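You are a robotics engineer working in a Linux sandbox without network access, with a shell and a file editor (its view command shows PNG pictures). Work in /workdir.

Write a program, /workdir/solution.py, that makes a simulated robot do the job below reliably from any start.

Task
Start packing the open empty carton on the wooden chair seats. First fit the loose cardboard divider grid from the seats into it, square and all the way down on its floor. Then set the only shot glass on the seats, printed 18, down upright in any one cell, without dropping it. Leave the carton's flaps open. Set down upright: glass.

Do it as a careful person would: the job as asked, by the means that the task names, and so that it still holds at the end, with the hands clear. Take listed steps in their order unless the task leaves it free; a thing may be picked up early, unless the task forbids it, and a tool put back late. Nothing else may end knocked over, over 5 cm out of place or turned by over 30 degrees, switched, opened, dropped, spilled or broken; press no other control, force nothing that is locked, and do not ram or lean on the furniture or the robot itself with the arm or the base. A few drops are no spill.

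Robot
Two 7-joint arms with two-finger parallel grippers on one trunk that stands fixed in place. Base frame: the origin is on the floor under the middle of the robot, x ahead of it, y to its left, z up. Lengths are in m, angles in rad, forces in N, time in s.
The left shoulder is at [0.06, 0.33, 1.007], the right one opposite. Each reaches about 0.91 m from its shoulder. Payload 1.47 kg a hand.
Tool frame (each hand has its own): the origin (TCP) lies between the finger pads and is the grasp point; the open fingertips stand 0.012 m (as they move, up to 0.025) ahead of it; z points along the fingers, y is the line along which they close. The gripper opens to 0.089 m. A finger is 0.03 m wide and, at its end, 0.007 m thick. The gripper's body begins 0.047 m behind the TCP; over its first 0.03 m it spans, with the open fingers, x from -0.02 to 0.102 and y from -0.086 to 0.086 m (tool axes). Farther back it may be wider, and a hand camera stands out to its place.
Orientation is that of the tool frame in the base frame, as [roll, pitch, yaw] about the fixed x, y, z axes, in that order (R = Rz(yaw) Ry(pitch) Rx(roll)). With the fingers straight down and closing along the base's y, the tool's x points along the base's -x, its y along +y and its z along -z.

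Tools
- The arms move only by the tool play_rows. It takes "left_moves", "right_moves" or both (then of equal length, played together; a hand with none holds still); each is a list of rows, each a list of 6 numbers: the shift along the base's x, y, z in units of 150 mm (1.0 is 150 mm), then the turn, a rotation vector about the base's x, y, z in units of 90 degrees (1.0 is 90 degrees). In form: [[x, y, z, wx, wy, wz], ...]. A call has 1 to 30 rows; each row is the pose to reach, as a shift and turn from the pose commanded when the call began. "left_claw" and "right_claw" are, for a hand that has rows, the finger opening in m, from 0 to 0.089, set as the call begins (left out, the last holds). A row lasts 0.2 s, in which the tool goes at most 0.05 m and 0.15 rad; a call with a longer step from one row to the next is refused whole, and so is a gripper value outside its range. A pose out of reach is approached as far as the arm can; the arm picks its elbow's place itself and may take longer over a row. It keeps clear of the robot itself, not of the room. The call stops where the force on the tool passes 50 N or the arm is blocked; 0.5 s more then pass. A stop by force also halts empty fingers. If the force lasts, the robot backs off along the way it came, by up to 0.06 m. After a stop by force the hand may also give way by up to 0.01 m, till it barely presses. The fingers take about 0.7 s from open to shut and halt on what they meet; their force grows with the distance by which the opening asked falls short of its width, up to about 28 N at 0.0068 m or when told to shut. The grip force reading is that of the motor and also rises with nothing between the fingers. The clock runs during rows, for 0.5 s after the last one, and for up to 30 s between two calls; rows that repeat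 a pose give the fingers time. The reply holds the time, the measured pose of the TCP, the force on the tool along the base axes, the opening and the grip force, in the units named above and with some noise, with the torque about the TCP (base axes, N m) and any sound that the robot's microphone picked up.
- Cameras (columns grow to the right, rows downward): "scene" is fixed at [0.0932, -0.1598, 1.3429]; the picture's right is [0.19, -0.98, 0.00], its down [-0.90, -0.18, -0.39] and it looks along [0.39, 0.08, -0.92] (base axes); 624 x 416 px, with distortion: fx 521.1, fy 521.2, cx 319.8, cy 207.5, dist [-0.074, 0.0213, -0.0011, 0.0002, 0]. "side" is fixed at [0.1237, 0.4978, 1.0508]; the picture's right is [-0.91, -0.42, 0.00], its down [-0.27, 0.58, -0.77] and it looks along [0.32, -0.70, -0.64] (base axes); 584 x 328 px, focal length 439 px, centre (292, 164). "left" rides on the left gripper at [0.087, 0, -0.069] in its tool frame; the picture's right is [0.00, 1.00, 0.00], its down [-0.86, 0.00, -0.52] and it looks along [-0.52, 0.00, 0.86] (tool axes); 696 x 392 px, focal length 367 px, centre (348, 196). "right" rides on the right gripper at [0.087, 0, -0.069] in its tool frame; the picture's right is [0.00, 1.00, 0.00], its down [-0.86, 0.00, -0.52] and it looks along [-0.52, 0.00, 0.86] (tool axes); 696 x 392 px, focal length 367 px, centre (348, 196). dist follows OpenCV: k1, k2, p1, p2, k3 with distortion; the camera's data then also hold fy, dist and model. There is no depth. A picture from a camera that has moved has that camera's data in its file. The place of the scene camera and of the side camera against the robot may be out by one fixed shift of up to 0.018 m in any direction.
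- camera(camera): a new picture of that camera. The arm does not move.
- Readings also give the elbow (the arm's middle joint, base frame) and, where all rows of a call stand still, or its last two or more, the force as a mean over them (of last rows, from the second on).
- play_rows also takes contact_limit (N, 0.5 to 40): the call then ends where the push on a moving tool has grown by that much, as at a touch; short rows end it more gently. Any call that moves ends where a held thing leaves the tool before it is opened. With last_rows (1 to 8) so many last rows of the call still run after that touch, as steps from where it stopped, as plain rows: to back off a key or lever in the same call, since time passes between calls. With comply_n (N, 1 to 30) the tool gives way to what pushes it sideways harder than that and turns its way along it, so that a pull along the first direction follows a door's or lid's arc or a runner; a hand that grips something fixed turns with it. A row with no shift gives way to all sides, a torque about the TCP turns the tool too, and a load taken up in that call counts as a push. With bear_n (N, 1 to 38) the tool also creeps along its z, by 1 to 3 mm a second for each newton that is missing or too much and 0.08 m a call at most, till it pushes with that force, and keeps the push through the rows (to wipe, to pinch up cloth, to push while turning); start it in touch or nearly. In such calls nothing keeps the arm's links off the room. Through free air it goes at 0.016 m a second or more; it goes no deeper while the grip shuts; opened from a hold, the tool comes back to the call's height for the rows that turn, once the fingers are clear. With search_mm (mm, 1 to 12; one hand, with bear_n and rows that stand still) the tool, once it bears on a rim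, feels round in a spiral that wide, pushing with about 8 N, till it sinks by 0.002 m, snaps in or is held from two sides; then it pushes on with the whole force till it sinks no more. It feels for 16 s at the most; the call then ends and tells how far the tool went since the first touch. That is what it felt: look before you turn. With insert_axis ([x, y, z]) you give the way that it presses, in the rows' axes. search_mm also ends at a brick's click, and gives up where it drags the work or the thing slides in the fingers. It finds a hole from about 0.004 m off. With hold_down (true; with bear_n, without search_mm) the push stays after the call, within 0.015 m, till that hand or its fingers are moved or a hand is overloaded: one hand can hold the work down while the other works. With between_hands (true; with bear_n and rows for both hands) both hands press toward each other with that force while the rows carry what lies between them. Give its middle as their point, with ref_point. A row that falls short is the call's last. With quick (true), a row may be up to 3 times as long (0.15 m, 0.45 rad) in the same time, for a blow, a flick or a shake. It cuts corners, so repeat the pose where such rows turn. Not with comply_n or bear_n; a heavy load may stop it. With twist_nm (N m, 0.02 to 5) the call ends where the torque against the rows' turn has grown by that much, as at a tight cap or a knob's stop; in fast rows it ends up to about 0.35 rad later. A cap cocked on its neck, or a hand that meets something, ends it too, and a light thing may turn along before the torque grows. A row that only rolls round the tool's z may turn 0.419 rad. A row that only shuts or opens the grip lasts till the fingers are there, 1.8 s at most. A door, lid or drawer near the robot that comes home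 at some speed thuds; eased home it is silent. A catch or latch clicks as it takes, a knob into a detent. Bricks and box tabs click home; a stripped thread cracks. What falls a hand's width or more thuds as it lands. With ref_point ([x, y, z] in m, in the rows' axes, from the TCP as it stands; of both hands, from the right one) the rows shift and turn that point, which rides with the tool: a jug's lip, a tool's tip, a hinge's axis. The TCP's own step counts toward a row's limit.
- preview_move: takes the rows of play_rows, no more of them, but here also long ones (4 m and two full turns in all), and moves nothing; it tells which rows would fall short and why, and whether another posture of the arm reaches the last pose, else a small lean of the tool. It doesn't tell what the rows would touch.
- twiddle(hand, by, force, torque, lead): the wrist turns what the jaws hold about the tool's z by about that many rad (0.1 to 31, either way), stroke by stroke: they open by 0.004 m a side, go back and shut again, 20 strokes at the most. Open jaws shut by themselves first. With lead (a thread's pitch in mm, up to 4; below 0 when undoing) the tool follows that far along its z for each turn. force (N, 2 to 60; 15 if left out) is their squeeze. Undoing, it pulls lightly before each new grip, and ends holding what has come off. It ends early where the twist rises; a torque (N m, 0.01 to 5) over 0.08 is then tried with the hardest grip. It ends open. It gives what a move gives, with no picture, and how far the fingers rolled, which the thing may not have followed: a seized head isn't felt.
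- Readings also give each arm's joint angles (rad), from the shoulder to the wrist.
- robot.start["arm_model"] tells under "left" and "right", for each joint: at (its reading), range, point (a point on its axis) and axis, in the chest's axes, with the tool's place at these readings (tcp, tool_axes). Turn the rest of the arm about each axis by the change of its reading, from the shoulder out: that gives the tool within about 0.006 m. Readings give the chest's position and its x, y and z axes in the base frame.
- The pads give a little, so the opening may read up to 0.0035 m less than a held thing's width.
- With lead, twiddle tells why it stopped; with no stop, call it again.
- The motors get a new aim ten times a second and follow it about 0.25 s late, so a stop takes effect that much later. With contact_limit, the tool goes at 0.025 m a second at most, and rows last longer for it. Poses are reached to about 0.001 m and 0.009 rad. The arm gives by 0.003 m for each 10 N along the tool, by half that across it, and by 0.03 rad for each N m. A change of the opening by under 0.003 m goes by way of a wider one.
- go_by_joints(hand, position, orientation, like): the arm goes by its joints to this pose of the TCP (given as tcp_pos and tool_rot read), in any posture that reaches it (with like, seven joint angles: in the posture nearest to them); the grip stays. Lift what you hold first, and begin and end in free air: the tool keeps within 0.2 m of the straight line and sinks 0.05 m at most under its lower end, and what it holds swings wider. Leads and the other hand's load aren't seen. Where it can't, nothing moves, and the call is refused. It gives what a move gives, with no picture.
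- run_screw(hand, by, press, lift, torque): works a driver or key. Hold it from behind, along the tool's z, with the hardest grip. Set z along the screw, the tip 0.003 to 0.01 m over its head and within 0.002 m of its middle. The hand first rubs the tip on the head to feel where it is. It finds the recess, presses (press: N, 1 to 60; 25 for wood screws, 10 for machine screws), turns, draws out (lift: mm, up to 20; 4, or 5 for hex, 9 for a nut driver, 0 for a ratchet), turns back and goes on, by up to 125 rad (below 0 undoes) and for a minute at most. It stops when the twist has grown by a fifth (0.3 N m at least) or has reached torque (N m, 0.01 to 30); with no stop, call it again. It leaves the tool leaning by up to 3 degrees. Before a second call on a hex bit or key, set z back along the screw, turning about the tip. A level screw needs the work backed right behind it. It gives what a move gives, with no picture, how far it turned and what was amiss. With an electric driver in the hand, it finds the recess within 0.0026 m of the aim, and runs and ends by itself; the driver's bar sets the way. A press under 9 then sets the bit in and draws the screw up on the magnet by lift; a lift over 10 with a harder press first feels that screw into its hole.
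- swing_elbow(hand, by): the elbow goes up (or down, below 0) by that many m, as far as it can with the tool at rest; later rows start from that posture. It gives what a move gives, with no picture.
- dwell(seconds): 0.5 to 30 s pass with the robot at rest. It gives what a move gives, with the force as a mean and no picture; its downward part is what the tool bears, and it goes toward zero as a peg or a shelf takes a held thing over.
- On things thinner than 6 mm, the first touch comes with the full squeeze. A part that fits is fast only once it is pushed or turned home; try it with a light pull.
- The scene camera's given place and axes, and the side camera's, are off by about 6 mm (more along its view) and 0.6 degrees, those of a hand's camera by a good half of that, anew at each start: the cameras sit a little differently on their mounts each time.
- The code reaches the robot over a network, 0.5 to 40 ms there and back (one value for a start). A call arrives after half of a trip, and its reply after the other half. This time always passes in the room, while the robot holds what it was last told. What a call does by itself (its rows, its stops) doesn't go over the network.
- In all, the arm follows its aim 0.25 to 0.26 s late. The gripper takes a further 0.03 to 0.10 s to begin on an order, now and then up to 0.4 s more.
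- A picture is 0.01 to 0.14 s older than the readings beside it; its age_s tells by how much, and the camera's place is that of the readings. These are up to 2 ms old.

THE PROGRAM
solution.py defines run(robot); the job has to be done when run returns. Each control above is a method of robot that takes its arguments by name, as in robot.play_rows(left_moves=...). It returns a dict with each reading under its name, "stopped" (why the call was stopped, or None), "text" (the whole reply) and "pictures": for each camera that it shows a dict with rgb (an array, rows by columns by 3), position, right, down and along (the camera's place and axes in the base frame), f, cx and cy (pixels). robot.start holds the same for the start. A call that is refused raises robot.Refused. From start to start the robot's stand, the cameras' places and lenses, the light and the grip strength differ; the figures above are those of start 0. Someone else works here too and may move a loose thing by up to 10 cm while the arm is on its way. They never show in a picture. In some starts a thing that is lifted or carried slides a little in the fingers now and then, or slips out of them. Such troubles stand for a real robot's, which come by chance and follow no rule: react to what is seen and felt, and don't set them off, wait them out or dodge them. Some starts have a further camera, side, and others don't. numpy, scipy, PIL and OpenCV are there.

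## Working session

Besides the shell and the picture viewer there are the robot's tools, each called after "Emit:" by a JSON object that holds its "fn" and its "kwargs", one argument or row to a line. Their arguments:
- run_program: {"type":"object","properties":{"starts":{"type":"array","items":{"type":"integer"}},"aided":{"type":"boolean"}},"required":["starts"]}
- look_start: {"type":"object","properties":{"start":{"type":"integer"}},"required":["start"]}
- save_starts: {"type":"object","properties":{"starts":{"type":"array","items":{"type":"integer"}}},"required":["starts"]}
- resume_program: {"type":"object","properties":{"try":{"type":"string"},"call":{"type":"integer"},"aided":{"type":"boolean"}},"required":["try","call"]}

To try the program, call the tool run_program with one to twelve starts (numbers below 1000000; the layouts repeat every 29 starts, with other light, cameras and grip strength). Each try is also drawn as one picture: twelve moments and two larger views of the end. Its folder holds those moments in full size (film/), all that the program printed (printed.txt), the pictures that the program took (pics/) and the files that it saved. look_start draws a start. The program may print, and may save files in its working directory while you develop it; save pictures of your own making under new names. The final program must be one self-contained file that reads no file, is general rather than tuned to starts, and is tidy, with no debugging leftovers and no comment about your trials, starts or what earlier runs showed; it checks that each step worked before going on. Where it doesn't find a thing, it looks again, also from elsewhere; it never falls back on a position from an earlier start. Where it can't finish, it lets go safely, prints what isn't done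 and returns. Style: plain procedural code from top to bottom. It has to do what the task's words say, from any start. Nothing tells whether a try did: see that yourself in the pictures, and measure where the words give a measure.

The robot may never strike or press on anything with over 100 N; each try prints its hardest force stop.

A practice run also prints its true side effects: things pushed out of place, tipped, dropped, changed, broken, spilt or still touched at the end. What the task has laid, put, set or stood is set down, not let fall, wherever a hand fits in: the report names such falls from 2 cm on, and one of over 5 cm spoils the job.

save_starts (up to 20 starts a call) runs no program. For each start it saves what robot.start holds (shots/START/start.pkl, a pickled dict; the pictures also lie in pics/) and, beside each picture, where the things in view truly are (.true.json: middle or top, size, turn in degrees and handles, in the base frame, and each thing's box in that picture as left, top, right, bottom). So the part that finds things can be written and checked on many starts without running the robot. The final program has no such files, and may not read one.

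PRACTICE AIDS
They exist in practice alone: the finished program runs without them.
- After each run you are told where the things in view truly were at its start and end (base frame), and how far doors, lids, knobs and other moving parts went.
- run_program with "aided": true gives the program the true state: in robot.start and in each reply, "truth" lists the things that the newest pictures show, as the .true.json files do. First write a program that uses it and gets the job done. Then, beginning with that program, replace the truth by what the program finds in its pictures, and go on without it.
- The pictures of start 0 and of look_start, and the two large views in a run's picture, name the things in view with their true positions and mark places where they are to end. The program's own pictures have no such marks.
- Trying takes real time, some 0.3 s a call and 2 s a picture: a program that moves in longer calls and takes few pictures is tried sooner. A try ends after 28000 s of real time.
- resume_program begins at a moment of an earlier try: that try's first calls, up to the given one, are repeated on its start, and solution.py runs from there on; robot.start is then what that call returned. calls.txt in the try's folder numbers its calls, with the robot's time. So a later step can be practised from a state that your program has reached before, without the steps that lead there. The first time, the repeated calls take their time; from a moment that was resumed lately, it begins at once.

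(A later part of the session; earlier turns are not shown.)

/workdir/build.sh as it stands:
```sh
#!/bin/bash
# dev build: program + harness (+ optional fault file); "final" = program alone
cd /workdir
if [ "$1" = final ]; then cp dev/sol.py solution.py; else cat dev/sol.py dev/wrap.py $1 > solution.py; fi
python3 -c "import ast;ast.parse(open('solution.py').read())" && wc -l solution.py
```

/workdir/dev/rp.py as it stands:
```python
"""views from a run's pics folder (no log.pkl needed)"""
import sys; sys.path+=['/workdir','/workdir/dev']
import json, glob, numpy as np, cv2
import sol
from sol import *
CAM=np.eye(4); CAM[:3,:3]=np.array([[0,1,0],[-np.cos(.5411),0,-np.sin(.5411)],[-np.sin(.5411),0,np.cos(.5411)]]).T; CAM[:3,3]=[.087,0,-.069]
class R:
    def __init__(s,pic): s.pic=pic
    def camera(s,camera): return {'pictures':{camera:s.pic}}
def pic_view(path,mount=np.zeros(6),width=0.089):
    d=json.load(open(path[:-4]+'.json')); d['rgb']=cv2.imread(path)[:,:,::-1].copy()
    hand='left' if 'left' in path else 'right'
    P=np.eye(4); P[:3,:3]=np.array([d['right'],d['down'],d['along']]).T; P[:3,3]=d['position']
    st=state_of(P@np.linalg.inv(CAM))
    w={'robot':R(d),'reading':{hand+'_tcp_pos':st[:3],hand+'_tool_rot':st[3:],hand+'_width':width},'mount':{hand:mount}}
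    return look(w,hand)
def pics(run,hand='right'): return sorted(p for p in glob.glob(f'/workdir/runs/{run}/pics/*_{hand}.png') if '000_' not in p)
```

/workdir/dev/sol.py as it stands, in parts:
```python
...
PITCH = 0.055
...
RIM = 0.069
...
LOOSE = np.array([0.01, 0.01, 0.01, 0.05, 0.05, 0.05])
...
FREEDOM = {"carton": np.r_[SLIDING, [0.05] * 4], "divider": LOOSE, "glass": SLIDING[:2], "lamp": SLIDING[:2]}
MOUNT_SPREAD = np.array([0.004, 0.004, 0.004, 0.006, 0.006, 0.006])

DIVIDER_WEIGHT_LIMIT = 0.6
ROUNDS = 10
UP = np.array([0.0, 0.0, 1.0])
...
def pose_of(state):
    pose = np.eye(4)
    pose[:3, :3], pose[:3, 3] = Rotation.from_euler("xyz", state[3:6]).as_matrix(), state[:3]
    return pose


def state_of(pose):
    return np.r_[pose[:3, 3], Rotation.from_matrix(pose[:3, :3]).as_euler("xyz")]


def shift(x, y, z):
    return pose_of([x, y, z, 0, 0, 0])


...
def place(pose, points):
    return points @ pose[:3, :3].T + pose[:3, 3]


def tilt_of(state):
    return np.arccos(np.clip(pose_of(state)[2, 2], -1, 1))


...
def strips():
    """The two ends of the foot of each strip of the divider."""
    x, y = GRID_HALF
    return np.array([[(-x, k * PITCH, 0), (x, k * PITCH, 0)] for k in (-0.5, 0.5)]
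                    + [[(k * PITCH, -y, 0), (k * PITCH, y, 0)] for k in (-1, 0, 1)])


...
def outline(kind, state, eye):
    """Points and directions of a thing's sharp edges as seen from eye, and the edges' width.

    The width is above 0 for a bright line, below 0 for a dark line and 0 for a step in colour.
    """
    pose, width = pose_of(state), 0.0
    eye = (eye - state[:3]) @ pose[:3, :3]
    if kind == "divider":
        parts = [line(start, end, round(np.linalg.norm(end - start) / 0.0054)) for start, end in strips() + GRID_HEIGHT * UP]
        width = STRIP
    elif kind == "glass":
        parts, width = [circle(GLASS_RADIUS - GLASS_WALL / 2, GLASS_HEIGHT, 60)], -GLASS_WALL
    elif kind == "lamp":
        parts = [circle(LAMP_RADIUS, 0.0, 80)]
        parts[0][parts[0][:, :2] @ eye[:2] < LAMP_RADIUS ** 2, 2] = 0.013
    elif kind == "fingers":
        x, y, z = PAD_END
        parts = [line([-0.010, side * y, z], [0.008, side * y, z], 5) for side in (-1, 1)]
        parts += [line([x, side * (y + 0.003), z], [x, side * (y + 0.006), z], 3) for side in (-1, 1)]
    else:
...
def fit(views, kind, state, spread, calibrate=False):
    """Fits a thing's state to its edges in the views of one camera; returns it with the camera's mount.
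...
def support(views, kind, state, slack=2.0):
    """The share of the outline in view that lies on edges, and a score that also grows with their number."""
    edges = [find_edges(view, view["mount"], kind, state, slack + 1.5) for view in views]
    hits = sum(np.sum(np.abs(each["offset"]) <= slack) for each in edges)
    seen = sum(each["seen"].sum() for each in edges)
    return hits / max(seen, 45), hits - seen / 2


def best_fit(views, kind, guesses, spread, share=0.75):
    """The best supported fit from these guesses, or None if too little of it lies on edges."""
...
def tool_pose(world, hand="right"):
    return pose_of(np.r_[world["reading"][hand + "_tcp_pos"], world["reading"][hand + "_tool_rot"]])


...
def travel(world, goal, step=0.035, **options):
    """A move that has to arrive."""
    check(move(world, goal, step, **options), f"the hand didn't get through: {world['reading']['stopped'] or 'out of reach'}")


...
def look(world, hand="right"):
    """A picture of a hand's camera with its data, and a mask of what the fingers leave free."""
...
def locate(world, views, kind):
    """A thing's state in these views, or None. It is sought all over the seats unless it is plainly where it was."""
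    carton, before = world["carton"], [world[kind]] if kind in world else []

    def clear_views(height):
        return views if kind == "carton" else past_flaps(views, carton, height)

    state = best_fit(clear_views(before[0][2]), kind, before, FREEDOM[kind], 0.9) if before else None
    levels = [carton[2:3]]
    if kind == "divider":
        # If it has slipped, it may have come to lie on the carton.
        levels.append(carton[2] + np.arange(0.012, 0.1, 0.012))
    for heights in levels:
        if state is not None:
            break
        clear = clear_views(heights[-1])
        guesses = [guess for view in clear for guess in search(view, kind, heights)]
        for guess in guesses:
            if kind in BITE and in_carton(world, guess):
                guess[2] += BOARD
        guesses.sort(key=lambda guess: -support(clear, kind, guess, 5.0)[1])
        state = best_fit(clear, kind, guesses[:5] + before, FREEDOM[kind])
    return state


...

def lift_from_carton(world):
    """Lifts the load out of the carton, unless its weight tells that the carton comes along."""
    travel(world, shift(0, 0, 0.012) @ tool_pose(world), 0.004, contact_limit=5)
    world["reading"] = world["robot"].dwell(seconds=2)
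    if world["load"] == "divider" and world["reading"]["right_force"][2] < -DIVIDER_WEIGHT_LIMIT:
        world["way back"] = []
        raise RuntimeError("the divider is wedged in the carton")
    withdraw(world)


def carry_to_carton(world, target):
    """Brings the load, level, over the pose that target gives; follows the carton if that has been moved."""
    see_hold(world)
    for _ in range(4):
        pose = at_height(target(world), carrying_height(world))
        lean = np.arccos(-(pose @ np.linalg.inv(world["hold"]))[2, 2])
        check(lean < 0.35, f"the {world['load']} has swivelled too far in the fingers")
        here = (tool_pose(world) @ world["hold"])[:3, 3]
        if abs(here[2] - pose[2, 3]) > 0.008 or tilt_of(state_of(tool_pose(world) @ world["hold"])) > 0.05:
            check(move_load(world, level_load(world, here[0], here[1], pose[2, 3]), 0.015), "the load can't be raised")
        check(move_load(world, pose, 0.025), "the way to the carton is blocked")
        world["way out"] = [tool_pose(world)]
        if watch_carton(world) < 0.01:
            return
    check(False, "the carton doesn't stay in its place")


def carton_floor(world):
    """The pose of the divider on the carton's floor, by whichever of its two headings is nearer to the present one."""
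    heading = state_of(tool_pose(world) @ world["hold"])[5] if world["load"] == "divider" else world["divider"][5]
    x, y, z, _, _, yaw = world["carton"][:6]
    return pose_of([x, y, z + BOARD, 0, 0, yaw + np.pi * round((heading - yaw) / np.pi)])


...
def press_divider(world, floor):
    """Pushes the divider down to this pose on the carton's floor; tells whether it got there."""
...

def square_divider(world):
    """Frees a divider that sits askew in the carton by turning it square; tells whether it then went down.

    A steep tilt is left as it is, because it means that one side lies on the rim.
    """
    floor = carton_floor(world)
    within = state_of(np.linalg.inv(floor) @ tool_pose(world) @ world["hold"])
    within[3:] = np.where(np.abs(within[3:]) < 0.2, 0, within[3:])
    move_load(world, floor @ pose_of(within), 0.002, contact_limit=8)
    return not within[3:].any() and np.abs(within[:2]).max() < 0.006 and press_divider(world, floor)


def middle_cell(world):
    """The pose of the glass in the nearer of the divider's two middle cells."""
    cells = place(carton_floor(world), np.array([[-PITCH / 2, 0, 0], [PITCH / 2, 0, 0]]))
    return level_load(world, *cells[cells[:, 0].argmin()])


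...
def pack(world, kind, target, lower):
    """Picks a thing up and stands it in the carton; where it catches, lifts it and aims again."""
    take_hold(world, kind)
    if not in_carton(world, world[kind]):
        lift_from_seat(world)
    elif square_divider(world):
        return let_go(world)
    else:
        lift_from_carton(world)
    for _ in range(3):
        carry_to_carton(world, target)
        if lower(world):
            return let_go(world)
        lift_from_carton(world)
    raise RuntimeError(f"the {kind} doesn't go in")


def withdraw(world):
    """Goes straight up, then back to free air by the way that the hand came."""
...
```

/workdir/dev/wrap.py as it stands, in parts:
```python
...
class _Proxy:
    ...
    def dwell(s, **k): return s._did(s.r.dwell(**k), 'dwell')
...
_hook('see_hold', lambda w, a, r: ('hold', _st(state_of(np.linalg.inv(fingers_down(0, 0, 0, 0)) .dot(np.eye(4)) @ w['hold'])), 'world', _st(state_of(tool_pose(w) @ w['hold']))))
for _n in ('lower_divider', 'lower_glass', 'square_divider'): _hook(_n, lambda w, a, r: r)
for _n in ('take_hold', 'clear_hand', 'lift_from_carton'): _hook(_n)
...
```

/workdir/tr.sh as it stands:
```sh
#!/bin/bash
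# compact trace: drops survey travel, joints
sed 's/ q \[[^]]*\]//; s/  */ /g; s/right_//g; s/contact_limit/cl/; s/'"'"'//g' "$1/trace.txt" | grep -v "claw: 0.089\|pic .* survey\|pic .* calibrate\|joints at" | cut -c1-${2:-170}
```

```bash
cd /workdir; ./tr.sh runs/015_start33 130 | sed -n '/t=248.6/,$p' | head -22; echo ====;  ./tr.sh runs/015_start33 130 | grep -B3 "out of reach"; echo ====; ./tr.sh runs/015_start37 130 | sed -n '/FAULT/,$p' | grep -v "fit lamp\|fit glass" | sed -n '1,8p;17,44p'; for k in divider glass lamp carton; do echo; echo $k; cat runs/01[2-5]*/trace.txt | awk '/pic .* survey/{s=1} />> /{s=0} s' | grep "fit $k ok" | sed 's/.*\] \[\([0-9.]*\),.*/\1/' | sort -n | uniq -c | awk '{printf "%s:%s ",$2,$1}'; done
```

```text
t=248.6 {} at [501.9, 14.8, 536.9] F [0.8, 0.4, 0.7] M [0.0, -0.01, 0.01] w 0.0019 
 TRUTH divider ([0.502, 0.001, 0.507], -180.0, 23)
 TRUTH carton ([0.501, 0.019, 0.416], 179.0, 0)
t=249.7 {} at [493.8, 16.7, 538.9] F [0.2, 0.7, -0.3] M [0.02, 0.02, -0.01] w 0.0019 
 TRUTH divider ([0.499, 0.003, 0.509], -179.0, 25)
t=250.8 {} at [492.1, 16.2, 566.2] F [0.3, 0.3, -0.3] M [-0.01, -0.01, 0.01] w 0.0019 
 TRUTH divider ([0.497, 0.003, 0.537], -179.0, 25)
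>> lift_from_carton cpu 0.0 
 pic 39 right see_hold
 fit divider ok [502.1, -7.5, 511.2, -401.7, -174.4, 14.1] [0.94, 48.5]
>> see_hold cpu 0.3 (hold, [0.6, 0.2, -60.7, -7.9, -3.0, 1573.6], world, [502.1, -7.5, 511.2, -401.7, -174.4, 14.1])
t=253.2 {} at [501.8, -7.5, 573.6] F [-0.3, -0.2, 0.3] M [0.02, 0.03, 0.03] w 0.0019 
 TRUTH divider ([0.502, -0.008, 0.541], -179.0, 0)
t=254.3 {} at [500.2, 20.2, 572.8] F [0.1, -0.6, -0.2] M [0.01, -0.01, 0.01] w 0.0019 
 TRUTH divider ([0.5, 0.02, 0.54], -180.0, 0)
 pic 40 left watch_carton
 fit carton ok [501.3, 20.3, 381.6, 0.0, 0.0, -10.0] [0.78, 60.5]
>> watch_carton cpu 0.2 (2.1, [501.3, 20.3, 381.6, 0.0, 0.0, -10.0])
t=256.0 {} at [504.6, 26.2, 540.4] F [-0.2, 0.1, -0.7] M [0.01, 0.01, -0.01] w 0.0019 
 TRUTH divider ([0.502, 0.021, 0.508], 179.0, 9)
 pic 41 right see_hold
 fit divider ok [499.4, 17.9, 480.5, -133.3, 86.0, -18.5] [0.98, 54.0]
====
>> survey cpu 9.2 {carton: [500.5, 20.3, 381.6, 0.0, 0.0, 0.4], lamp: [631.0, -466.2, 381.6, 0.0, 0.0, 0.0], divider: [475.2, 284.
>> plan cpu 7.9 [[439.3, 255.7, 573.7, -3035.8, 96.3, 3016.4], [439.3, 267.7, 427.9, -3035.8, 96.3, 3016.4]]
t=142.2 {claw: 0.025} at [435.8, 242.8, 576.1] F [0.2, -0.6, 0.1] M [-0.01, -0.03, 0.0] w 0.0248 
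!! the hand didnt get through: out of reach
--
>> survey cpu 7.8 {carton: [500.4, 20.3, 381.6, 0.0, 0.0, 0.2], lamp: [631.0, -466.1, 381.6, 0.0, 0.0, 0.0], divider: [468.6, 287.
>> plan cpu 8.0 [[527.7, 341.2, 571.5, 3141.5, 44.6, 1496.7], [527.7, 341.2, 427.1, 3141.5, 44.6, 1496.7]]
t=173.5 {claw: 0.025} at [487.1, 221.6, 598.0] F [1.2, 0.5, 0.9] M [0.02, 0.01, 0.0] w 0.0244 
!! the hand didnt get through: out of reach
====
FAULT drop
t=86.7 {claw: 0.0} at [505.3, 77.9, 542.3] F [0.0, 0.2, 0.2] M [-0.01, 0.0, 0.04] w 0.0 
 TRUTH divider ([0.5, 0.069, 0.462], 180.0, 13)
 TRUTH carton ([0.5, 0.07, 0.416], 180.0, 0)
!! the divider has slipped out of the fingers
t=88.5 {claw: 0.025} at [505.3, 78.0, 542.4] F [0.3, -0.3, 0.9] M [0.01, 0.01, 0.01] w 0.0248 
t=90.0 {} at [504.8, 77.9, 573.6] F [0.9, -0.5, -0.2] M [0.0, 0.0, 0.01] w 0.0248 
t=91.1 {} at [500.8, 73.5, 573.5] F [0.2, 0.0, -0.5] M [0.01, -0.02, 0.0] w 0.0248 
t=149.1 {claw: 0.025} at [499.0, 50.5, 571.8] F [0.2, -0.5, 0.2] M [-0.01, 0.01, 0.01] w 0.0252 
t=150.2 {} at [498.7, 51.0, 536.2] F [0.1, 0.3, -0.5] M [0.02, 0.0, 0.01] w 0.0252 
t=151.2 {} at [500.9, 60.8, 535.1] F [-0.3, 0.1, 0.7] M [-0.02, 0.02, -0.01] w 0.0252 
 pic 20 right take_hold
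 fit divider ok [500.4, 75.6, 434.1, 232.8, -20.3, -3.3] [0.96, 65.0]
t=154.3 {cl: 2.5} at [499.0, 59.8, 494.0] F [0.3, 0.8, -0.3] M [-0.03, 0.04, 0.02] w 0.0252 
 pic 21 right take_hold
 fit divider ok [500.3, 75.5, 434.3, 232.5, -19.8, -3.8] [0.98, 55.0]
t=156.1 {claw: 0.0} at [499.3, 61.6, 494.0] F [-0.2, 0.3, 0.2] M [-0.02, 0.04, -0.03] w 0.002 
 TRUTH divider ([0.5, 0.069, 0.462], -180.0, 13)
 TRUTH carton ([0.5, 0.07, 0.416], -180.0, 0)
>> take_hold cpu 15.5 
t=157.2 {cl: 8} at [500.4, 62.1, 495.1] F [0.2, -0.4, 0.2] M [-0.01, -0.03, 0.04] w 0.002 
 TRUTH divider ([0.501, 0.069, 0.463], -180.0, 13)
 TRUTH carton ([0.501, 0.071, 0.418], -180.0, 0)
>> square_divider cpu 0.0 False
t=158.8 {cl: 5} at [501.2, 61.6, 506.3] F [0.4, 0.1, -1.3] M [0.02, 0.03, 0.04] w 0.002 
 TRUTH divider ([0.501, 0.069, 0.474], -180.0, 13)
 TRUTH carton ([0.501, 0.071, 0.429], -180.0, 1)
t=161.3 dwell at [501.3, 61.6, 506.4] F [0.4, -0.7, -0.5] M [0.02, 0.01, -0.02] w 0.002 
 TRUTH carton ([0.501, 0.073, 0.416], -180.0, 0)
t=162.6 {} at [501.1, 61.8, 535.1] F [-0.4, 0.9, 0.3] M [-0.01, -0.02, 0.01] w 0.002 
 TRUTH divider ([0.501, 0.069, 0.503], -180.0, 13)
t=163.5 {} at [499.3, 49.1, 535.6] F [0.1, -0.3, -1.1] M [-0.01, 0.0, -0.02] w 0.002 
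 TRUTH divider ([0.5, 0.056, 0.503], 180.0, 12)
t=164.7 {} at [499.9, 51.1, 571.1] F [-0.3, -0.5, 0.2] M [0.0, -0.02, 0.0] w 0.002 
 TRUTH divider ([0.5, 0.058, 0.539], -180.0, 13)
>> lift_from_carton cpu 0.0 

divider
0.75:2 0.76:1 0.77:2 0.78:2 0.79:1 0.8:1 0.82:1 0.94:1 0.96:1 0.98:4 0.99:12 1.0:59 
glass
0.83:1 0.85:2 0.86:2 0.87:1 0.88:1 0.9:1 0.91:1 0.92:4 0.94:1 0.97:2 0.98:5 0.99:12 1.0:54 
lamp
0.86:3 0.87:3 0.88:2 0.89:1 0.9:1 0.91:4 0.92:7 0.93:13 0.94:23 0.95:19 0.96:13 
carton
0.8:1 0.83:2 0.84:4 0.85:3 0.86:3 0.87:3 0.88:2 0.89:1 0.9:2 0.93:1 0.94:3 0.95:5 0.96:5 0.97:10 0.98:17 0.99:18 1.0:9 
```

```bash
cd /workdir; python3 - <<'E'
s=open('dev/sol.py').read()
def rep(a,b,n=1):
    global s
    assert s.count(a)==n,(a,s.count(a))
    s=s.replace(a,b)
rep('''    if kind == "divider":
        # A grid also matches fairly well one cell off.
        states = [state_of(pose_of(state) @ shift(x * PITCH, y * PITCH, 0))
                  for state in states for x in (0, -1, 1) for y in (0, -1, 1)]
''','''    if kind == "divider":
        # A grid also matches fairly well one cell off.
        states += [state_of(pose_of(state) @ shift(x * PITCH, y * PITCH, 0))
                   for state in states if support(views, kind, state)[0] < 0.9 for x in (-1, 0, 1) for y in (-1, 0, 1)]
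''')
rep("state = best_fit(clear, kind, guesses[:5] + before, FREEDOM[kind])","state = best_fit(clear, kind, guesses[:5] + before, FREEDOM[kind], LEAST_SUPPORT[kind])")
rep('MOUNT_SPREAD = np','LEAST_SUPPORT = {"carton": 0.75, "divider": 0.88, "glass": 0.75, "lamp": 0.75}\nMOUNT_SPREAD = np')
rep('DIVIDER_WEIGHT_LIMIT = 0.6\n','')
a=s.index('def lift_from_carton('); b=s.index('def carry_to_carton(')
s=s[:a]+'''def lift_from_carton(world):
    """Lifts the load out in small steps, and lets the light carton slide off wherever it comes along."""
    seat = world["carton"][2]
    for _ in range(20):
        foot = place(tool_pose(world) @ world["hold"], strips())[..., 2].min()
        if fit([look(world, "left")], "carton", world["carton"], LOOSE)[0][2] > seat + 0.004:
            world["reading"] = world["robot"].dwell(seconds=3)
        elif world["load"] == "divider" and foot < seat + RIM:
            travel(world, shift(0, 0, 0.008) @ tool_pose(world), 0.004, contact_limit=5)
        else:
            return withdraw(world)
    world["way back"] = []
    raise RuntimeError(f"the carton clings to the {world['load']}")


'''+s[b:]
a=s.index('def square_divider('); b=s.index('def middle_cell(')
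s=s[:a]+s[b:]
rep("    elif square_divider(world):\n","    elif tilt_of(world[kind]) < 0.15 and press_divider(world, carton_floor(world)):\n")
open('dev/sol.py','w').write(s)
w=open('dev/wrap.py').read()
w=w.replace("'square_divider'","'press_divider'")
open('dev/wrap.py','w').write(w)
E
./build.sh
cat > sm.sh <<'E'
#!/bin/bash
# one line per run: troubles, hold changes
for r in "$@"; do echo "$r $(grep -c . $r/calls.txt) calls; $(grep '!!' $r/trace.txt | cut -c4-50 | tr '\n' ';')"; grep "see_hold cpu" $r/trace.txt | sed "s/.*'hold', \(\[[^]]*\]\).*/\1/" | tr -d ' ' | tr '\n' ' '; echo; done
E
chmod +x sm.sh
```

```text
957 solution.py
```

Emit:
{"fn": "run_program", "kwargs": {
  "starts": [101,5207,81344,420911,777001,999983,31415,271828],
  "aided": true
}}

```text
start 101: the program ran to its end; ended at 200 s after 96 calls; force stops 0; side effects: none; picture: runs/016_start101/film.png
truly, at the start (base frame, m): divider middle [0.5, -0.19, 0.41], turned 180.0 degrees; carton A top [0.5, 0.07, 0.385], turned 180.0 degrees; glass middle [0.42, -0.37, 0.413], turned 180.0 degrees; carton a near dust flap middle [0.382, 0.07, 0.468], turned to 112.0 degrees (shut 0.0, open 125.0); carton a wide flap middle [0.5, -0.061, 0.469], turned to 160.4 degrees (shut 0.0, open 170.0); carton a narrow flap middle [0.5, 0.184, 0.463], turned to 160.0 degrees (shut 0.0, open 170.0); carton a far dust flap middle [0.618, 0.07, 0.468], turned to 112.0 degrees (shut 0.0, open 125.0); ring light head middle [0.602, -0.385, 0.813], turned to 0.0 degrees (shut -55.0, open 8.0); ring light power button middle [0.584, -0.372, 0.406], slid to -0.0 (shut 0.0, open 0.002); carton middle [0.5, 0.07, 0.416], turned 180.0 degrees; ring light middle [0.628, -0.359, 0.556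], turned 180.0 degrees; right wooden chair middle [0.61, -0.289, 0.495], turned 178.0 degrees; left wooden chair middle [0.628, 0.134, 0.495], turned 178.0 degrees; smallest bag pack middle [0.683, 0.275, 0.438]; short bag pack middle [0.67, 0.27, 0.422], turned -94.0 degrees; medium bag pack middle [0.66, 0.267, 0.406], turned -88.0 degrees
truly, at the end (base frame, m): divider middle [0.505, 0.076, 0.413], turned 180.0 degrees; carton A top [0.505, 0.076, 0.385], turned 180.0 degrees; glass middle [0.477, 0.077, 0.416], turned 180.0 degrees; carton a wide flap middle [0.505, -0.055, 0.469], turned to 160.5 degrees (shut 0.0, open 170.0); ring light head middle [0.602, -0.385, 0.813], turned to 0.1 degrees (shut -55.0, open 8.0); carton a near dust flap middle [0.386, 0.076, 0.468], turned to 112.0 degrees (shut 0.0, open 125.0); glass middle [0.595, 0.6, 0.781], turned -85.0 degrees; ring light middle [0.628, -0.359, 0.556], turned 180.0 degrees; ring light power button middle [0.584, -0.372, 0.406], slid to -0.0 (shut 0.0, open 0.002); right wooden chair middle [0.61, -0.289, 0.495], turned 178.0 degrees; carton a narrow flap middle [0.505, 0.19, 0.463], turned to 160.0 degrees (shut 0.0, open 170.0)
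truly, parts that move: carton a near dust flap turns from 0 (shut) to 125 (open) degrees: 112 at the start, 112 to 112 on the way, 112 at the end; carton a wide flap turns from 0 (shut) to 170 (open) degrees: 160.4 at the start, 160.4 to 160.5 on the way, 160.5 at the end; carton a narrow flap turns from 0 (shut) to 170 (open) degrees: 160 at the start, 160 to 160 on the way, 160 at the end; carton a far dust flap turns from 0 (shut) to 125 (open) degrees: 112 at the start, 112 to 112 on the way, 112 at the end; ring light head turns from -55 (shut) to 8 (open) degrees: 0 at the start, 0 to 0.1 on the way, 0.1 at the end; ring light power button slides from 0 (shut) to 2 (open) mm: -0 at the start, -0 to -0 on the way, -0 at the end; second cabinet door turns from 0 (shut) to 92 (open) degrees: 89.8 at the start, 89.8 to 89.8 on the way, 89.8 at the end; bottom cabinet door turns from 0 (shut) to 92 (open) degrees: -0 at the start, -0 to -0 on the way, -0 at the end
Done: the divider is on the carton's floor and the glass stands in a cell.

start 5207: the program ran to its end; ended at 203 s after 96 calls; force stops 0; side effects: none; picture: runs/016_start5207/film.png
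truly, at the start (base frame, m): divider middle [0.5, -0.24, 0.41], turned 180.0 degrees; carton A top [0.5, 0.02, 0.385], turned 180.0 degrees; glass middle [0.42, -0.42, 0.413], turned 180.0 degrees; carton a narrow flap middle [0.5, 0.134, 0.463], turned to 160.0 degrees (shut 0.0, open 170.0); carton a far dust flap middle [0.618, 0.02, 0.468], turned to 112.0 degrees (shut 0.0, open 125.0); carton a near dust flap middle [0.382, 0.02, 0.468], turned to 112.0 degrees (shut 0.0, open 125.0); carton a wide flap middle [0.5, -0.111, 0.469], turned to 160.4 degrees (shut 0.0, open 170.0); carton middle [0.5, 0.02, 0.416], turned 180.0 degrees; left wooden chair middle [0.628, 0.084, 0.495], turned 178.0 degrees; ring light head middle [0.602, -0.435, 0.813], turned to 0.0 degrees (shut -55.0, open 8.0); ring light power button middle [0.584, -0.422, 0.406], slid to -0.0 (shut 0.0, open 0.002); ring light middle [0.628, -0.409, 0.556], turned 180.0 degrees; smallest bag pack middle [0.683, 0.225, 0.438]; short bag pack middle [0.67, 0.22, 0.422], turned -94.0 degrees; right wooden chair middle [0.61, -0.339, 0.495], turned 178.0 degrees; medium bag pack middle [0.66, 0.217, 0.406], turned -88.0 degrees
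truly, at the end (base frame, m): divider middle [0.503, 0.024, 0.413], turned 180.0 degrees; carton A top [0.503, 0.024, 0.385], turned 180.0 degrees; glass middle [0.477, 0.026, 0.416], turned 180.0 degrees; carton a wide flap middle [0.503, -0.107, 0.469], turned to 160.5 degrees (shut 0.0, open 170.0); carton a near dust flap middle [0.385, 0.024, 0.468], turned to 112.0 degrees (shut 0.0, open 125.0); glass middle [0.595, 0.55, 0.781], turned -85.0 degrees; ring light head middle [0.602, -0.435, 0.813], turned to 0.1 degrees (shut -55.0, open 8.0); carton middle [0.503, 0.024, 0.416], turned 180.0 degrees; right wooden chair middle [0.61, -0.339, 0.495], turned 178.0 degrees; ring light power button middle [0.584, -0.422, 0.406], slid to -0.0 (shut 0.0, open 0.002); ring light middle [0.628, -0.409, 0.556], turned 180.0 degrees; carton a far dust flap middle [0.622, 0.024, 0.468], turned to 112.0 degrees (shut 0.0, open 125.0)
truly, parts that move: carton a narrow flap turns from 0 (shut) to 170 (open) degrees: 160 at the start, 160 to 160 on the way, 160 at the end; carton a far dust flap turns from 0 (shut) to 125 (open) degrees: 112 at the start, 112 to 112 on the way, 112 at the end; carton a near dust flap turns from 0 (shut) to 125 (open) degrees: 112 at the start, 112 to 112 on the way, 112 at the end; carton a wide flap turns from 0 (shut) to 170 (open) degrees: 160.4 at the start, 160.4 to 160.5 on the way, 160.5 at the end; ring light head turns from -55 (shut) to 8 (open) degrees: 0 at the start, 0 to 0.1 on the way, 0.1 at the end; ring light power button slides from 0 (shut) to 2 (open) mm: -0 at the start, -0 to -0 on the way, -0 at the end; second cabinet door turns from 0 (shut) to 92 (open) degrees: 89.8 at the start, 89.8 to 89.8 on the way, 89.8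 at the end; bottom cabinet door turns from 0 (shut) to 92 (open) degrees: -0 at the start, -0 to -0 on the way, -0 at the end
Done: the divider is on the carton's floor and the glass stands in a cell.

start 81344: the program ran to its end; ended at 199 s after 96 calls; force stops 0; side effects: none; picture: runs/016_start81344/film.png
truly, at the start (base frame, m): divider middle [0.5, -0.19, 0.41], turned 180.0 degrees; carton A top [0.5, 0.07, 0.385], turned 180.0 degrees; glass middle [0.42, -0.37, 0.413], turned 180.0 degrees; ring light head middle [0.602, -0.385, 0.813], turned to 0.0 degrees (shut -55.0, open 8.0); carton a narrow flap middle [0.5, 0.184, 0.463], turned to 160.0 degrees (shut 0.0, open 170.0); carton a far dust flap middle [0.618, 0.07, 0.468], turned to 112.0 degrees (shut 0.0, open 125.0); carton a near dust flap middle [0.382, 0.07, 0.468], turned to 112.0 degrees (shut 0.0, open 125.0); carton a wide flap middle [0.5, -0.061, 0.469], turned to 160.4 degrees (shut 0.0, open 170.0); carton middle [0.5, 0.07, 0.416], turned 180.0 degrees; left wooden chair middle [0.628, 0.134, 0.495], turned 178.0 degrees; ring light middle [0.628, -0.359, 0.556], turned 180.0 degrees; right wooden chair middle [0.61, -0.289, 0.495], turned 178.0 degrees; ring light power button middle [0.584, -0.372, 0.406], slid to -0.0 (shut 0.0, open 0.002); smallest bag pack middle [0.683, 0.275, 0.438]; short bag pack middle [0.67, 0.27, 0.422], turned -94.0 degrees; medium bag pack middle [0.66, 0.267, 0.406], turned -88.0 degrees
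truly, at the end (base frame, m): divider middle [0.505, 0.075, 0.413], turned 180.0 degrees; carton A top [0.505, 0.075, 0.385], turned 180.0 degrees; glass middle [0.477, 0.075, 0.416], turned 179.0 degrees; carton a wide flap middle [0.505, -0.055, 0.469], turned to 160.5 degrees (shut 0.0, open 170.0); ring light head middle [0.602, -0.385, 0.813], turned to 0.1 degrees (shut -55.0, open 8.0); carton a near dust flap middle [0.387, 0.075, 0.468], turned to 112.0 degrees (shut 0.0, open 125.0); glass middle [0.595, 0.6, 0.781], turned -85.0 degrees; ring light middle [0.628, -0.359, 0.556], turned 180.0 degrees; ring light power button middle [0.584, -0.372, 0.406], slid to -0.0 (shut 0.0, open 0.002); right wooden chair middle [0.61, -0.289, 0.495], turned 178.0 degrees; carton a narrow flap middle [0.506, 0.19, 0.463], turned to 160.0 degrees (shut 0.0, open 170.0)
truly, parts that move: ring light head turns from -55 (shut) to 8 (open) degrees: 0 at the start, 0 to 0.1 on the way, 0.1 at the end; carton a narrow flap turns from 0 (shut) to 170 (open) degrees: 160 at the start, 160 to 160 on the way, 160 at the end; carton a far dust flap turns from 0 (shut) to 125 (open) degrees: 112 at the start, 112 to 112 on the way, 112 at the end; carton a near dust flap turns from 0 (shut) to 125 (open) degrees: 112 at the start, 112 to 112 on the way, 112 at the end; carton a wide flap turns from 0 (shut) to 170 (open) degrees: 160.4 at the start, 160.4 to 160.5 on the way, 160.5 at the end; ring light power button slides from 0 (shut) to 2 (open) mm: -0 at the start, -0 to -0 on the way, -0 at the end; second cabinet door turns from 0 (shut) to 92 (open) degrees: 89.8 at the start, 89.8 to 89.8 on the way, 89.8 at the end; bottom cabinet door turns from 0 (shut) to 92 (open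) degrees: -0 at the start, -0 to -0 on the way, -0 at the end
Done: the divider is on the carton's floor and the glass stands in a cell.

start 420911: the program ran to its end; ended at 208 s after 96 calls; force stops 0; side effects: none; picture: runs/016_start420911/film.png
truly, at the start (base frame, m): divider middle [0.5, -0.19, 0.41], turned 180.0 degrees; carton A top [0.5, 0.07, 0.385], turned 180.0 degrees; glass middle [0.42, -0.37, 0.413], turned 180.0 degrees; carton a far dust flap middle [0.618, 0.07, 0.468], turned to 112.0 degrees (shut 0.0, open 125.0); carton a wide flap middle [0.5, -0.061, 0.469], turned to 160.4 degrees (shut 0.0, open 170.0); carton a narrow flap middle [0.5, 0.184, 0.463], turned to 160.0 degrees (shut 0.0, open 170.0); carton a near dust flap middle [0.382, 0.07, 0.468], turned to 112.0 degrees (shut 0.0, open 125.0); left wooden chair middle [0.628, 0.134, 0.495], turned 178.0 degrees; ring light head middle [0.602, -0.385, 0.813], turned to 0.0 degrees (shut -55.0, open 8.0); carton middle [0.5, 0.07, 0.416], turned 180.0 degrees; ring light middle [0.628, -0.359, 0.556], turned 180.0 degrees; ring light power button middle [0.584, -0.372, 0.406], slid to -0.0 (shut 0.0, open 0.002); second cabinet door middle [0.265, -0.668, 0.637], turned to 89.8 degrees (shut 0.0, open 92.0); smallest bag pack middle [0.683, 0.275, 0.438]; short bag pack middle [0.67, 0.27, 0.422], turned -94.0 degrees; medium bag pack middle [0.66, 0.267, 0.406], turned -88.0 degrees
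truly, at the end (base frame, m): divider middle [0.503, 0.074, 0.413], turned 180.0 degrees; carton A top [0.504, 0.075, 0.385], turned 180.0 degrees; glass middle [0.476, 0.074, 0.416], turned -180.0 degrees; carton a wide flap middle [0.504, -0.055, 0.469], turned to 160.5 degrees (shut 0.0, open 170.0); ring light head middle [0.602, -0.385, 0.813], turned to 0.0 degrees (shut -55.0, open 8.0); carton a near dust flap middle [0.386, 0.075, 0.468], turned to 112.0 degrees (shut 0.0, open 125.0); glass middle [0.595, 0.6, 0.781], turned -85.0 degrees; ring light middle [0.628, -0.359, 0.556], turned 180.0 degrees; ring light power button middle [0.584, -0.372, 0.406], slid to -0.0 (shut 0.0, open 0.002); right wooden chair middle [0.61, -0.289, 0.495], turned 178.0 degrees; carton a narrow flap middle [0.504, 0.19, 0.463], turned to 160.0 degrees (shut 0.0, open 170.0); carton middle [0.504, 0.075, 0.416], turned 180.0 degrees
truly, parts that move: carton a far dust flap turns from 0 (shut) to 125 (open) degrees: 112 at the start, 112 to 112 on the way, 112 at the end; carton a wide flap turns from 0 (shut) to 170 (open) degrees: 160.4 at the start, 160.4 to 160.5 on the way, 160.5 at the end; carton a narrow flap turns from 0 (shut) to 170 (open) degrees: 160 at the start, 160 to 160 on the way, 160 at the end; carton a near dust flap turns from 0 (shut) to 125 (open) degrees: 112 at the start, 112 to 112 on the way, 112 at the end; ring light head turns from -55 (shut) to 8 (open) degrees: 0 at the start, 0 to 0 on the way, 0 at the end; ring light power button slides from 0 (shut) to 2 (open) mm: -0 at the start, -0 to -0 on the way, -0 at the end; second cabinet door turns from 0 (shut) to 92 (open) degrees: 89.8 at the start, 89.8 to 89.8 on the way, 89.8 at the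 end; bottom cabinet door turns from 0 (shut) to 92 (open) degrees: -0 at the start, -0 to -0 on the way, -0 at the end
Done: the divider is on the carton's floor and the glass stands in a cell.

start 777001: the program ran to its end; ended at 207 s after 96 calls; force stops 0; side effects: none; picture: runs/016_start777001/film.png
truly, at the start (base frame, m): divider middle [0.5, -0.24, 0.41], turned 180.0 degrees; carton A top [0.5, 0.02, 0.385], turned 180.0 degrees; glass middle [0.42, -0.42, 0.413], turned 180.0 degrees; ring light head middle [0.602, -0.435, 0.813], turned to 0.0 degrees (shut -55.0, open 8.0); carton a near dust flap middle [0.382, 0.02, 0.468], turned to 112.0 degrees (shut 0.0, open 125.0); carton a wide flap middle [0.5, -0.111, 0.469], turned to 160.4 degrees (shut 0.0, open 170.0); carton a narrow flap middle [0.5, 0.134, 0.463], turned to 160.0 degrees (shut 0.0, open 170.0); carton a far dust flap middle [0.618, 0.02, 0.468], turned to 112.0 degrees (shut 0.0, open 125.0); ring light middle [0.628, -0.409, 0.556], turned 180.0 degrees; carton middle [0.5, 0.02, 0.416], turned 180.0 degrees; ring light power button middle [0.584, -0.422, 0.406], slid to -0.0 (shut 0.0, open 0.002); right wooden chair middle [0.61, -0.339, 0.495], turned 178.0 degrees; left wooden chair middle [0.628, 0.084, 0.495], turned 178.0 degrees; small flat carton middle [0.491, -0.722, 0.71], turned 178.0 degrees; small flat carton middle [0.492, -0.721, 0.719], turned 179.0 degrees; small flat carton middle [0.493, -0.723, 0.715], turned 179.0 degrees
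truly, at the end (base frame, m): divider middle [0.503, 0.025, 0.413], turned 180.0 degrees; carton A top [0.503, 0.024, 0.385], turned 180.0 degrees; glass middle [0.475, 0.025, 0.416], turned 180.0 degrees; carton a wide flap middle [0.503, -0.106, 0.469], turned to 160.5 degrees (shut 0.0, open 170.0); carton a near dust flap middle [0.385, 0.025, 0.468], turned to 112.0 degrees (shut 0.0, open 125.0); glass middle [0.595, 0.55, 0.781], turned -85.0 degrees; ring light head middle [0.602, -0.435, 0.813], turned to 0.0 degrees (shut -55.0, open 8.0); carton middle [0.503, 0.024, 0.416], turned 180.0 degrees; right wooden chair middle [0.61, -0.339, 0.495], turned 178.0 degrees; ring light power button middle [0.584, -0.422, 0.406], slid to -0.0 (shut 0.0, open 0.002); ring light middle [0.628, -0.409, 0.556], turned 180.0 degrees; carton a far dust flap middle [0.622, 0.024, 0.468], turned to 112.0 degrees (shut 0.0, open 125.0)
truly, parts that move: ring light head turns from -55 (shut) to 8 (open) degrees: 0 at the start, 0 to 0 on the way, 0 at the end; carton a near dust flap turns from 0 (shut) to 125 (open) degrees: 112 at the start, 112 to 112 on the way, 112 at the end; carton a wide flap turns from 0 (shut) to 170 (open) degrees: 160.4 at the start, 160.4 to 160.5 on the way, 160.5 at the end; carton a narrow flap turns from 0 (shut) to 170 (open) degrees: 160 at the start, 160 to 160 on the way, 160 at the end; carton a far dust flap turns from 0 (shut) to 125 (open) degrees: 112 at the start, 112 to 112 on the way, 112 at the end; ring light power button slides from 0 (shut) to 2 (open) mm: -0 at the start, -0 to -0 on the way, -0 at the end; second cabinet door turns from 0 (shut) to 92 (open) degrees: 89.8 at the start, 89.8 to 89.8 on the way, 89.8 at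 the end; bottom cabinet door turns from 0 (shut) to 92 (open) degrees: -0 at the start, -0 to -0 on the way, -0 at the end
Done: the divider is on the carton's floor and the glass stands in a cell.

start 999983: the program ran to its end; ended at 204 s after 96 calls; force stops 0; side effects: none; picture: runs/016_start999983/film.png
truly, at the start (base frame, m): divider middle [0.5, -0.19, 0.41], turned 180.0 degrees; carton A top [0.5, 0.07, 0.385], turned 180.0 degrees; glass middle [0.42, -0.37, 0.413], turned 180.0 degrees; carton a far dust flap middle [0.618, 0.07, 0.468], turned to 112.0 degrees (shut 0.0, open 125.0); carton a narrow flap middle [0.5, 0.184, 0.463], turned to 160.0 degrees (shut 0.0, open 170.0); ring light head middle [0.602, -0.385, 0.813], turned to 0.0 degrees (shut -55.0, open 8.0); left wooden chair middle [0.628, 0.134, 0.495], turned 178.0 degrees; carton a near dust flap middle [0.382, 0.07, 0.468], turned to 112.0 degrees (shut 0.0, open 125.0); carton a wide flap middle [0.5, -0.061, 0.469], turned to 160.4 degrees (shut 0.0, open 170.0); carton middle [0.5, 0.07, 0.416], turned 180.0 degrees; smallest bag pack middle [0.683, 0.275, 0.438]; short bag pack middle [0.67, 0.27, 0.422], turned -94.0 degrees; medium bag pack middle [0.66, 0.267, 0.406], turned -88.0 degrees; long bag pack middle [0.656, 0.265, 0.39], turned -92.0 degrees; ring light middle [0.628, -0.359, 0.556], turned 180.0 degrees; right wooden chair middle [0.61, -0.289, 0.495], turned 178.0 degrees
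truly, at the end (base frame, m): divider middle [0.505, 0.074, 0.413], turned 180.0 degrees; carton A top [0.506, 0.074, 0.385], turned 180.0 degrees; glass middle [0.477, 0.075, 0.416], turned -180.0 degrees; carton a wide flap middle [0.505, -0.056, 0.469], turned to 160.5 degrees (shut 0.0, open 170.0); ring light head middle [0.602, -0.385, 0.813], turned to 0.0 degrees (shut -55.0, open 8.0); carton a near dust flap middle [0.387, 0.075, 0.468], turned to 112.0 degrees (shut 0.0, open 125.0); glass middle [0.595, 0.6, 0.781], turned -85.0 degrees; ring light middle [0.628, -0.359, 0.556], turned 180.0 degrees; ring light power button middle [0.584, -0.372, 0.406], slid to -0.0 (shut 0.0, open 0.002); right wooden chair middle [0.61, -0.289, 0.495], turned 178.0 degrees; carton a narrow flap middle [0.506, 0.189, 0.463], turned to 160.0 degrees (shut 0.0, open 170.0); carton middle [0.506, 0.074, 0.416], turned 180.0 degrees
truly, parts that move: carton a far dust flap turns from 0 (shut) to 125 (open) degrees: 112 at the start, 112 to 112 on the way, 112 at the end; carton a narrow flap turns from 0 (shut) to 170 (open) degrees: 160 at the start, 160 to 160 on the way, 160 at the end; ring light head turns from -55 (shut) to 8 (open) degrees: 0 at the start, 0 to 0 on the way, 0 at the end; carton a near dust flap turns from 0 (shut) to 125 (open) degrees: 112 at the start, 112 to 112 on the way, 112 at the end; carton a wide flap turns from 0 (shut) to 170 (open) degrees: 160.4 at the start, 160.4 to 160.5 on the way, 160.5 at the end; ring light power button slides from 0 (shut) to 2 (open) mm: -0 at the start, -0 to -0 on the way, -0 at the end; second cabinet door turns from 0 (shut) to 92 (open) degrees: 89.8 at the start, 89.8 to 89.8 on the way, 89.8 at the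 end; bottom cabinet door turns from 0 (shut) to 92 (open) degrees: -0 at the start, -0 to -0 on the way, -0 at the end
Done: the divider is on the carton's floor and the glass stands in a cell.

start 31415: the program ran to its end; ended at 200 s after 96 calls; force stops 0; side effects: none; picture: runs/016_start31415/film.png
truly, at the start (base frame, m): divider middle [0.5, -0.19, 0.41], turned 180.0 degrees; carton A top [0.5, 0.07, 0.385], turned 180.0 degrees; glass middle [0.42, -0.37, 0.413], turned 180.0 degrees; carton a far dust flap middle [0.618, 0.07, 0.468], turned to 112.0 degrees (shut 0.0, open 125.0); carton a wide flap middle [0.5, -0.061, 0.469], turned to 160.4 degrees (shut 0.0, open 170.0); carton a narrow flap middle [0.5, 0.184, 0.463], turned to 160.0 degrees (shut 0.0, open 170.0); carton a near dust flap middle [0.382, 0.07, 0.468], turned to 112.0 degrees (shut 0.0, open 125.0); ring light middle [0.628, -0.359, 0.556], turned 180.0 degrees; left wooden chair middle [0.628, 0.134, 0.495], turned 178.0 degrees; right wooden chair middle [0.61, -0.289, 0.495], turned 178.0 degrees; carton middle [0.5, 0.07, 0.416], turned 180.0 degrees; ring light power button middle [0.584, -0.372, 0.406], slid to -0.0 (shut 0.0, open 0.002); small flat carton middle [0.492, -0.671, 0.719], turned 179.0 degrees; small flat carton middle [0.491, -0.672, 0.71], turned 178.0 degrees; small flat carton middle [0.494, -0.671, 0.739], turned 179.0 degrees; small flat carton middle [0.494, -0.672, 0.734], turned 178.0 degrees
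truly, at the end (base frame, m): divider middle [0.504, 0.075, 0.413], turned 180.0 degrees; carton A top [0.505, 0.074, 0.385], turned 180.0 degrees; glass middle [0.477, 0.076, 0.416], turned 180.0 degrees; carton a wide flap middle [0.505, -0.056, 0.469], turned to 160.5 degrees (shut 0.0, open 170.0); carton a near dust flap middle [0.386, 0.074, 0.468], turned to 112.0 degrees (shut 0.0, open 125.0); glass middle [0.595, 0.6, 0.781], turned -85.0 degrees; ring light middle [0.628, -0.359, 0.556], turned 180.0 degrees; ring light power button middle [0.584, -0.372, 0.406], slid to -0.0 (shut 0.0, open 0.002); right wooden chair middle [0.61, -0.289, 0.495], turned 178.0 degrees; carton middle [0.505, 0.074, 0.416], turned 180.0 degrees; carton a narrow flap middle [0.505, 0.189, 0.463], turned to 160.0 degrees (shut 0.0, open 170.0)
truly, parts that move: carton a far dust flap turns from 0 (shut) to 125 (open) degrees: 112 at the start, 112 to 112 on the way, 112 at the end; carton a wide flap turns from 0 (shut) to 170 (open) degrees: 160.4 at the start, 160.4 to 160.5 on the way, 160.5 at the end; carton a narrow flap turns from 0 (shut) to 170 (open) degrees: 160 at the start, 160 to 160 on the way, 160 at the end; carton a near dust flap turns from 0 (shut) to 125 (open) degrees: 112 at the start, 112 to 112 on the way, 112 at the end; ring light power button slides from 0 (shut) to 2 (open) mm: -0 at the start, -0 to -0 on the way, -0 at the end; second cabinet door turns from 0 (shut) to 92 (open) degrees: 89.8 at the start, 89.8 to 89.8 on the way, 89.8 at the end; bottom cabinet door turns from 0 (shut) to 92 (open) degrees: -0 at the start, -0 to -0 on the way, -0 at the end
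Done: the divider is on the carton's floor and the glass stands in a cell.

start 271828: the program ran to its end; ended at 203 s after 96 calls; force stops 0; side effects: none; picture: runs/016_start271828/film.png
truly, at the start (base frame, m): divider middle [0.5, -0.19, 0.41], turned 180.0 degrees; carton A top [0.5, 0.07, 0.385], turned 180.0 degrees; glass middle [0.42, -0.37, 0.413], turned 180.0 degrees; carton a far dust flap middle [0.618, 0.07, 0.468], turned to 112.0 degrees (shut 0.0, open 125.0); left wooden chair middle [0.628, 0.134, 0.495], turned 178.0 degrees; carton a narrow flap middle [0.5, 0.184, 0.463], turned to 160.0 degrees (shut 0.0, open 170.0); carton a wide flap middle [0.5, -0.061, 0.469], turned to 160.4 degrees (shut 0.0, open 170.0); carton middle [0.5, 0.07, 0.416], turned 180.0 degrees; carton a near dust flap middle [0.382, 0.07, 0.468], turned to 112.0 degrees (shut 0.0, open 125.0); ring light head middle [0.602, -0.385, 0.813], turned to 0.0 degrees (shut -55.0, open 8.0); smallest bag pack middle [0.683, 0.275, 0.438]; short bag pack middle [0.67, 0.27, 0.422], turned -94.0 degrees; medium bag pack middle [0.66, 0.267, 0.406], turned -88.0 degrees; ring light middle [0.628, -0.359, 0.556], turned 180.0 degrees; long bag pack middle [0.656, 0.265, 0.39], turned -92.0 degrees; ring light power button middle [0.584, -0.372, 0.406], slid to -0.0 (shut 0.0, open 0.002)
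truly, at the end (base frame, m): divider middle [0.504, 0.074, 0.413], turned 180.0 degrees; carton A top [0.505, 0.074, 0.385], turned 180.0 degrees; glass middle [0.476, 0.075, 0.416], turned 179.0 degrees; carton a wide flap middle [0.505, -0.057, 0.469], turned to 160.5 degrees (shut 0.0, open 170.0); ring light head middle [0.602, -0.385, 0.813], turned to 0.0 degrees (shut -55.0, open 8.0); carton a near dust flap middle [0.386, 0.074, 0.468], turned to 112.0 degrees (shut 0.0, open 125.0); glass middle [0.595, 0.6, 0.781], turned -85.0 degrees; ring light middle [0.628, -0.359, 0.556], turned 180.0 degrees; ring light power button middle [0.584, -0.372, 0.406], slid to -0.0 (shut 0.0, open 0.002); right wooden chair middle [0.61, -0.289, 0.495], turned 178.0 degrees; carton middle [0.505, 0.074, 0.416], turned 180.0 degrees; carton a narrow flap middle [0.505, 0.188, 0.463], turned to 160.1 degrees (shut 0.0, open 170.0)
truly, parts that move: carton a far dust flap turns from 0 (shut) to 125 (open) degrees: 112 at the start, 112 to 112 on the way, 112 at the end; carton a narrow flap turns from 0 (shut) to 170 (open) degrees: 160 at the start, 160 to 160.1 on the way, 160.1 at the end; carton a wide flap turns from 0 (shut) to 170 (open) degrees: 160.4 at the start, 160.4 to 160.5 on the way, 160.5 at the end; carton a near dust flap turns from 0 (shut) to 125 (open) degrees: 112 at the start, 112 to 112 on the way, 112 at the end; ring light head turns from -55 (shut) to 8 (open) degrees: 0 at the start, 0 to 0 on the way, 0 at the end; ring light power button slides from 0 (shut) to 2 (open) mm: -0 at the start, -0 to -0 on the way, -0 at the end; second cabinet door turns from 0 (shut) to 92 (open) degrees: 89.8 at the start, 89.8 to 89.8 on the way, 89.8 at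 the end; bottom cabinet door turns from 0 (shut) to 92 (open) degrees: -0 at the start, -0 to -0 on the way, -0 at the end
Done: the divider is on the carton's floor and the glass stands in a cell.
```

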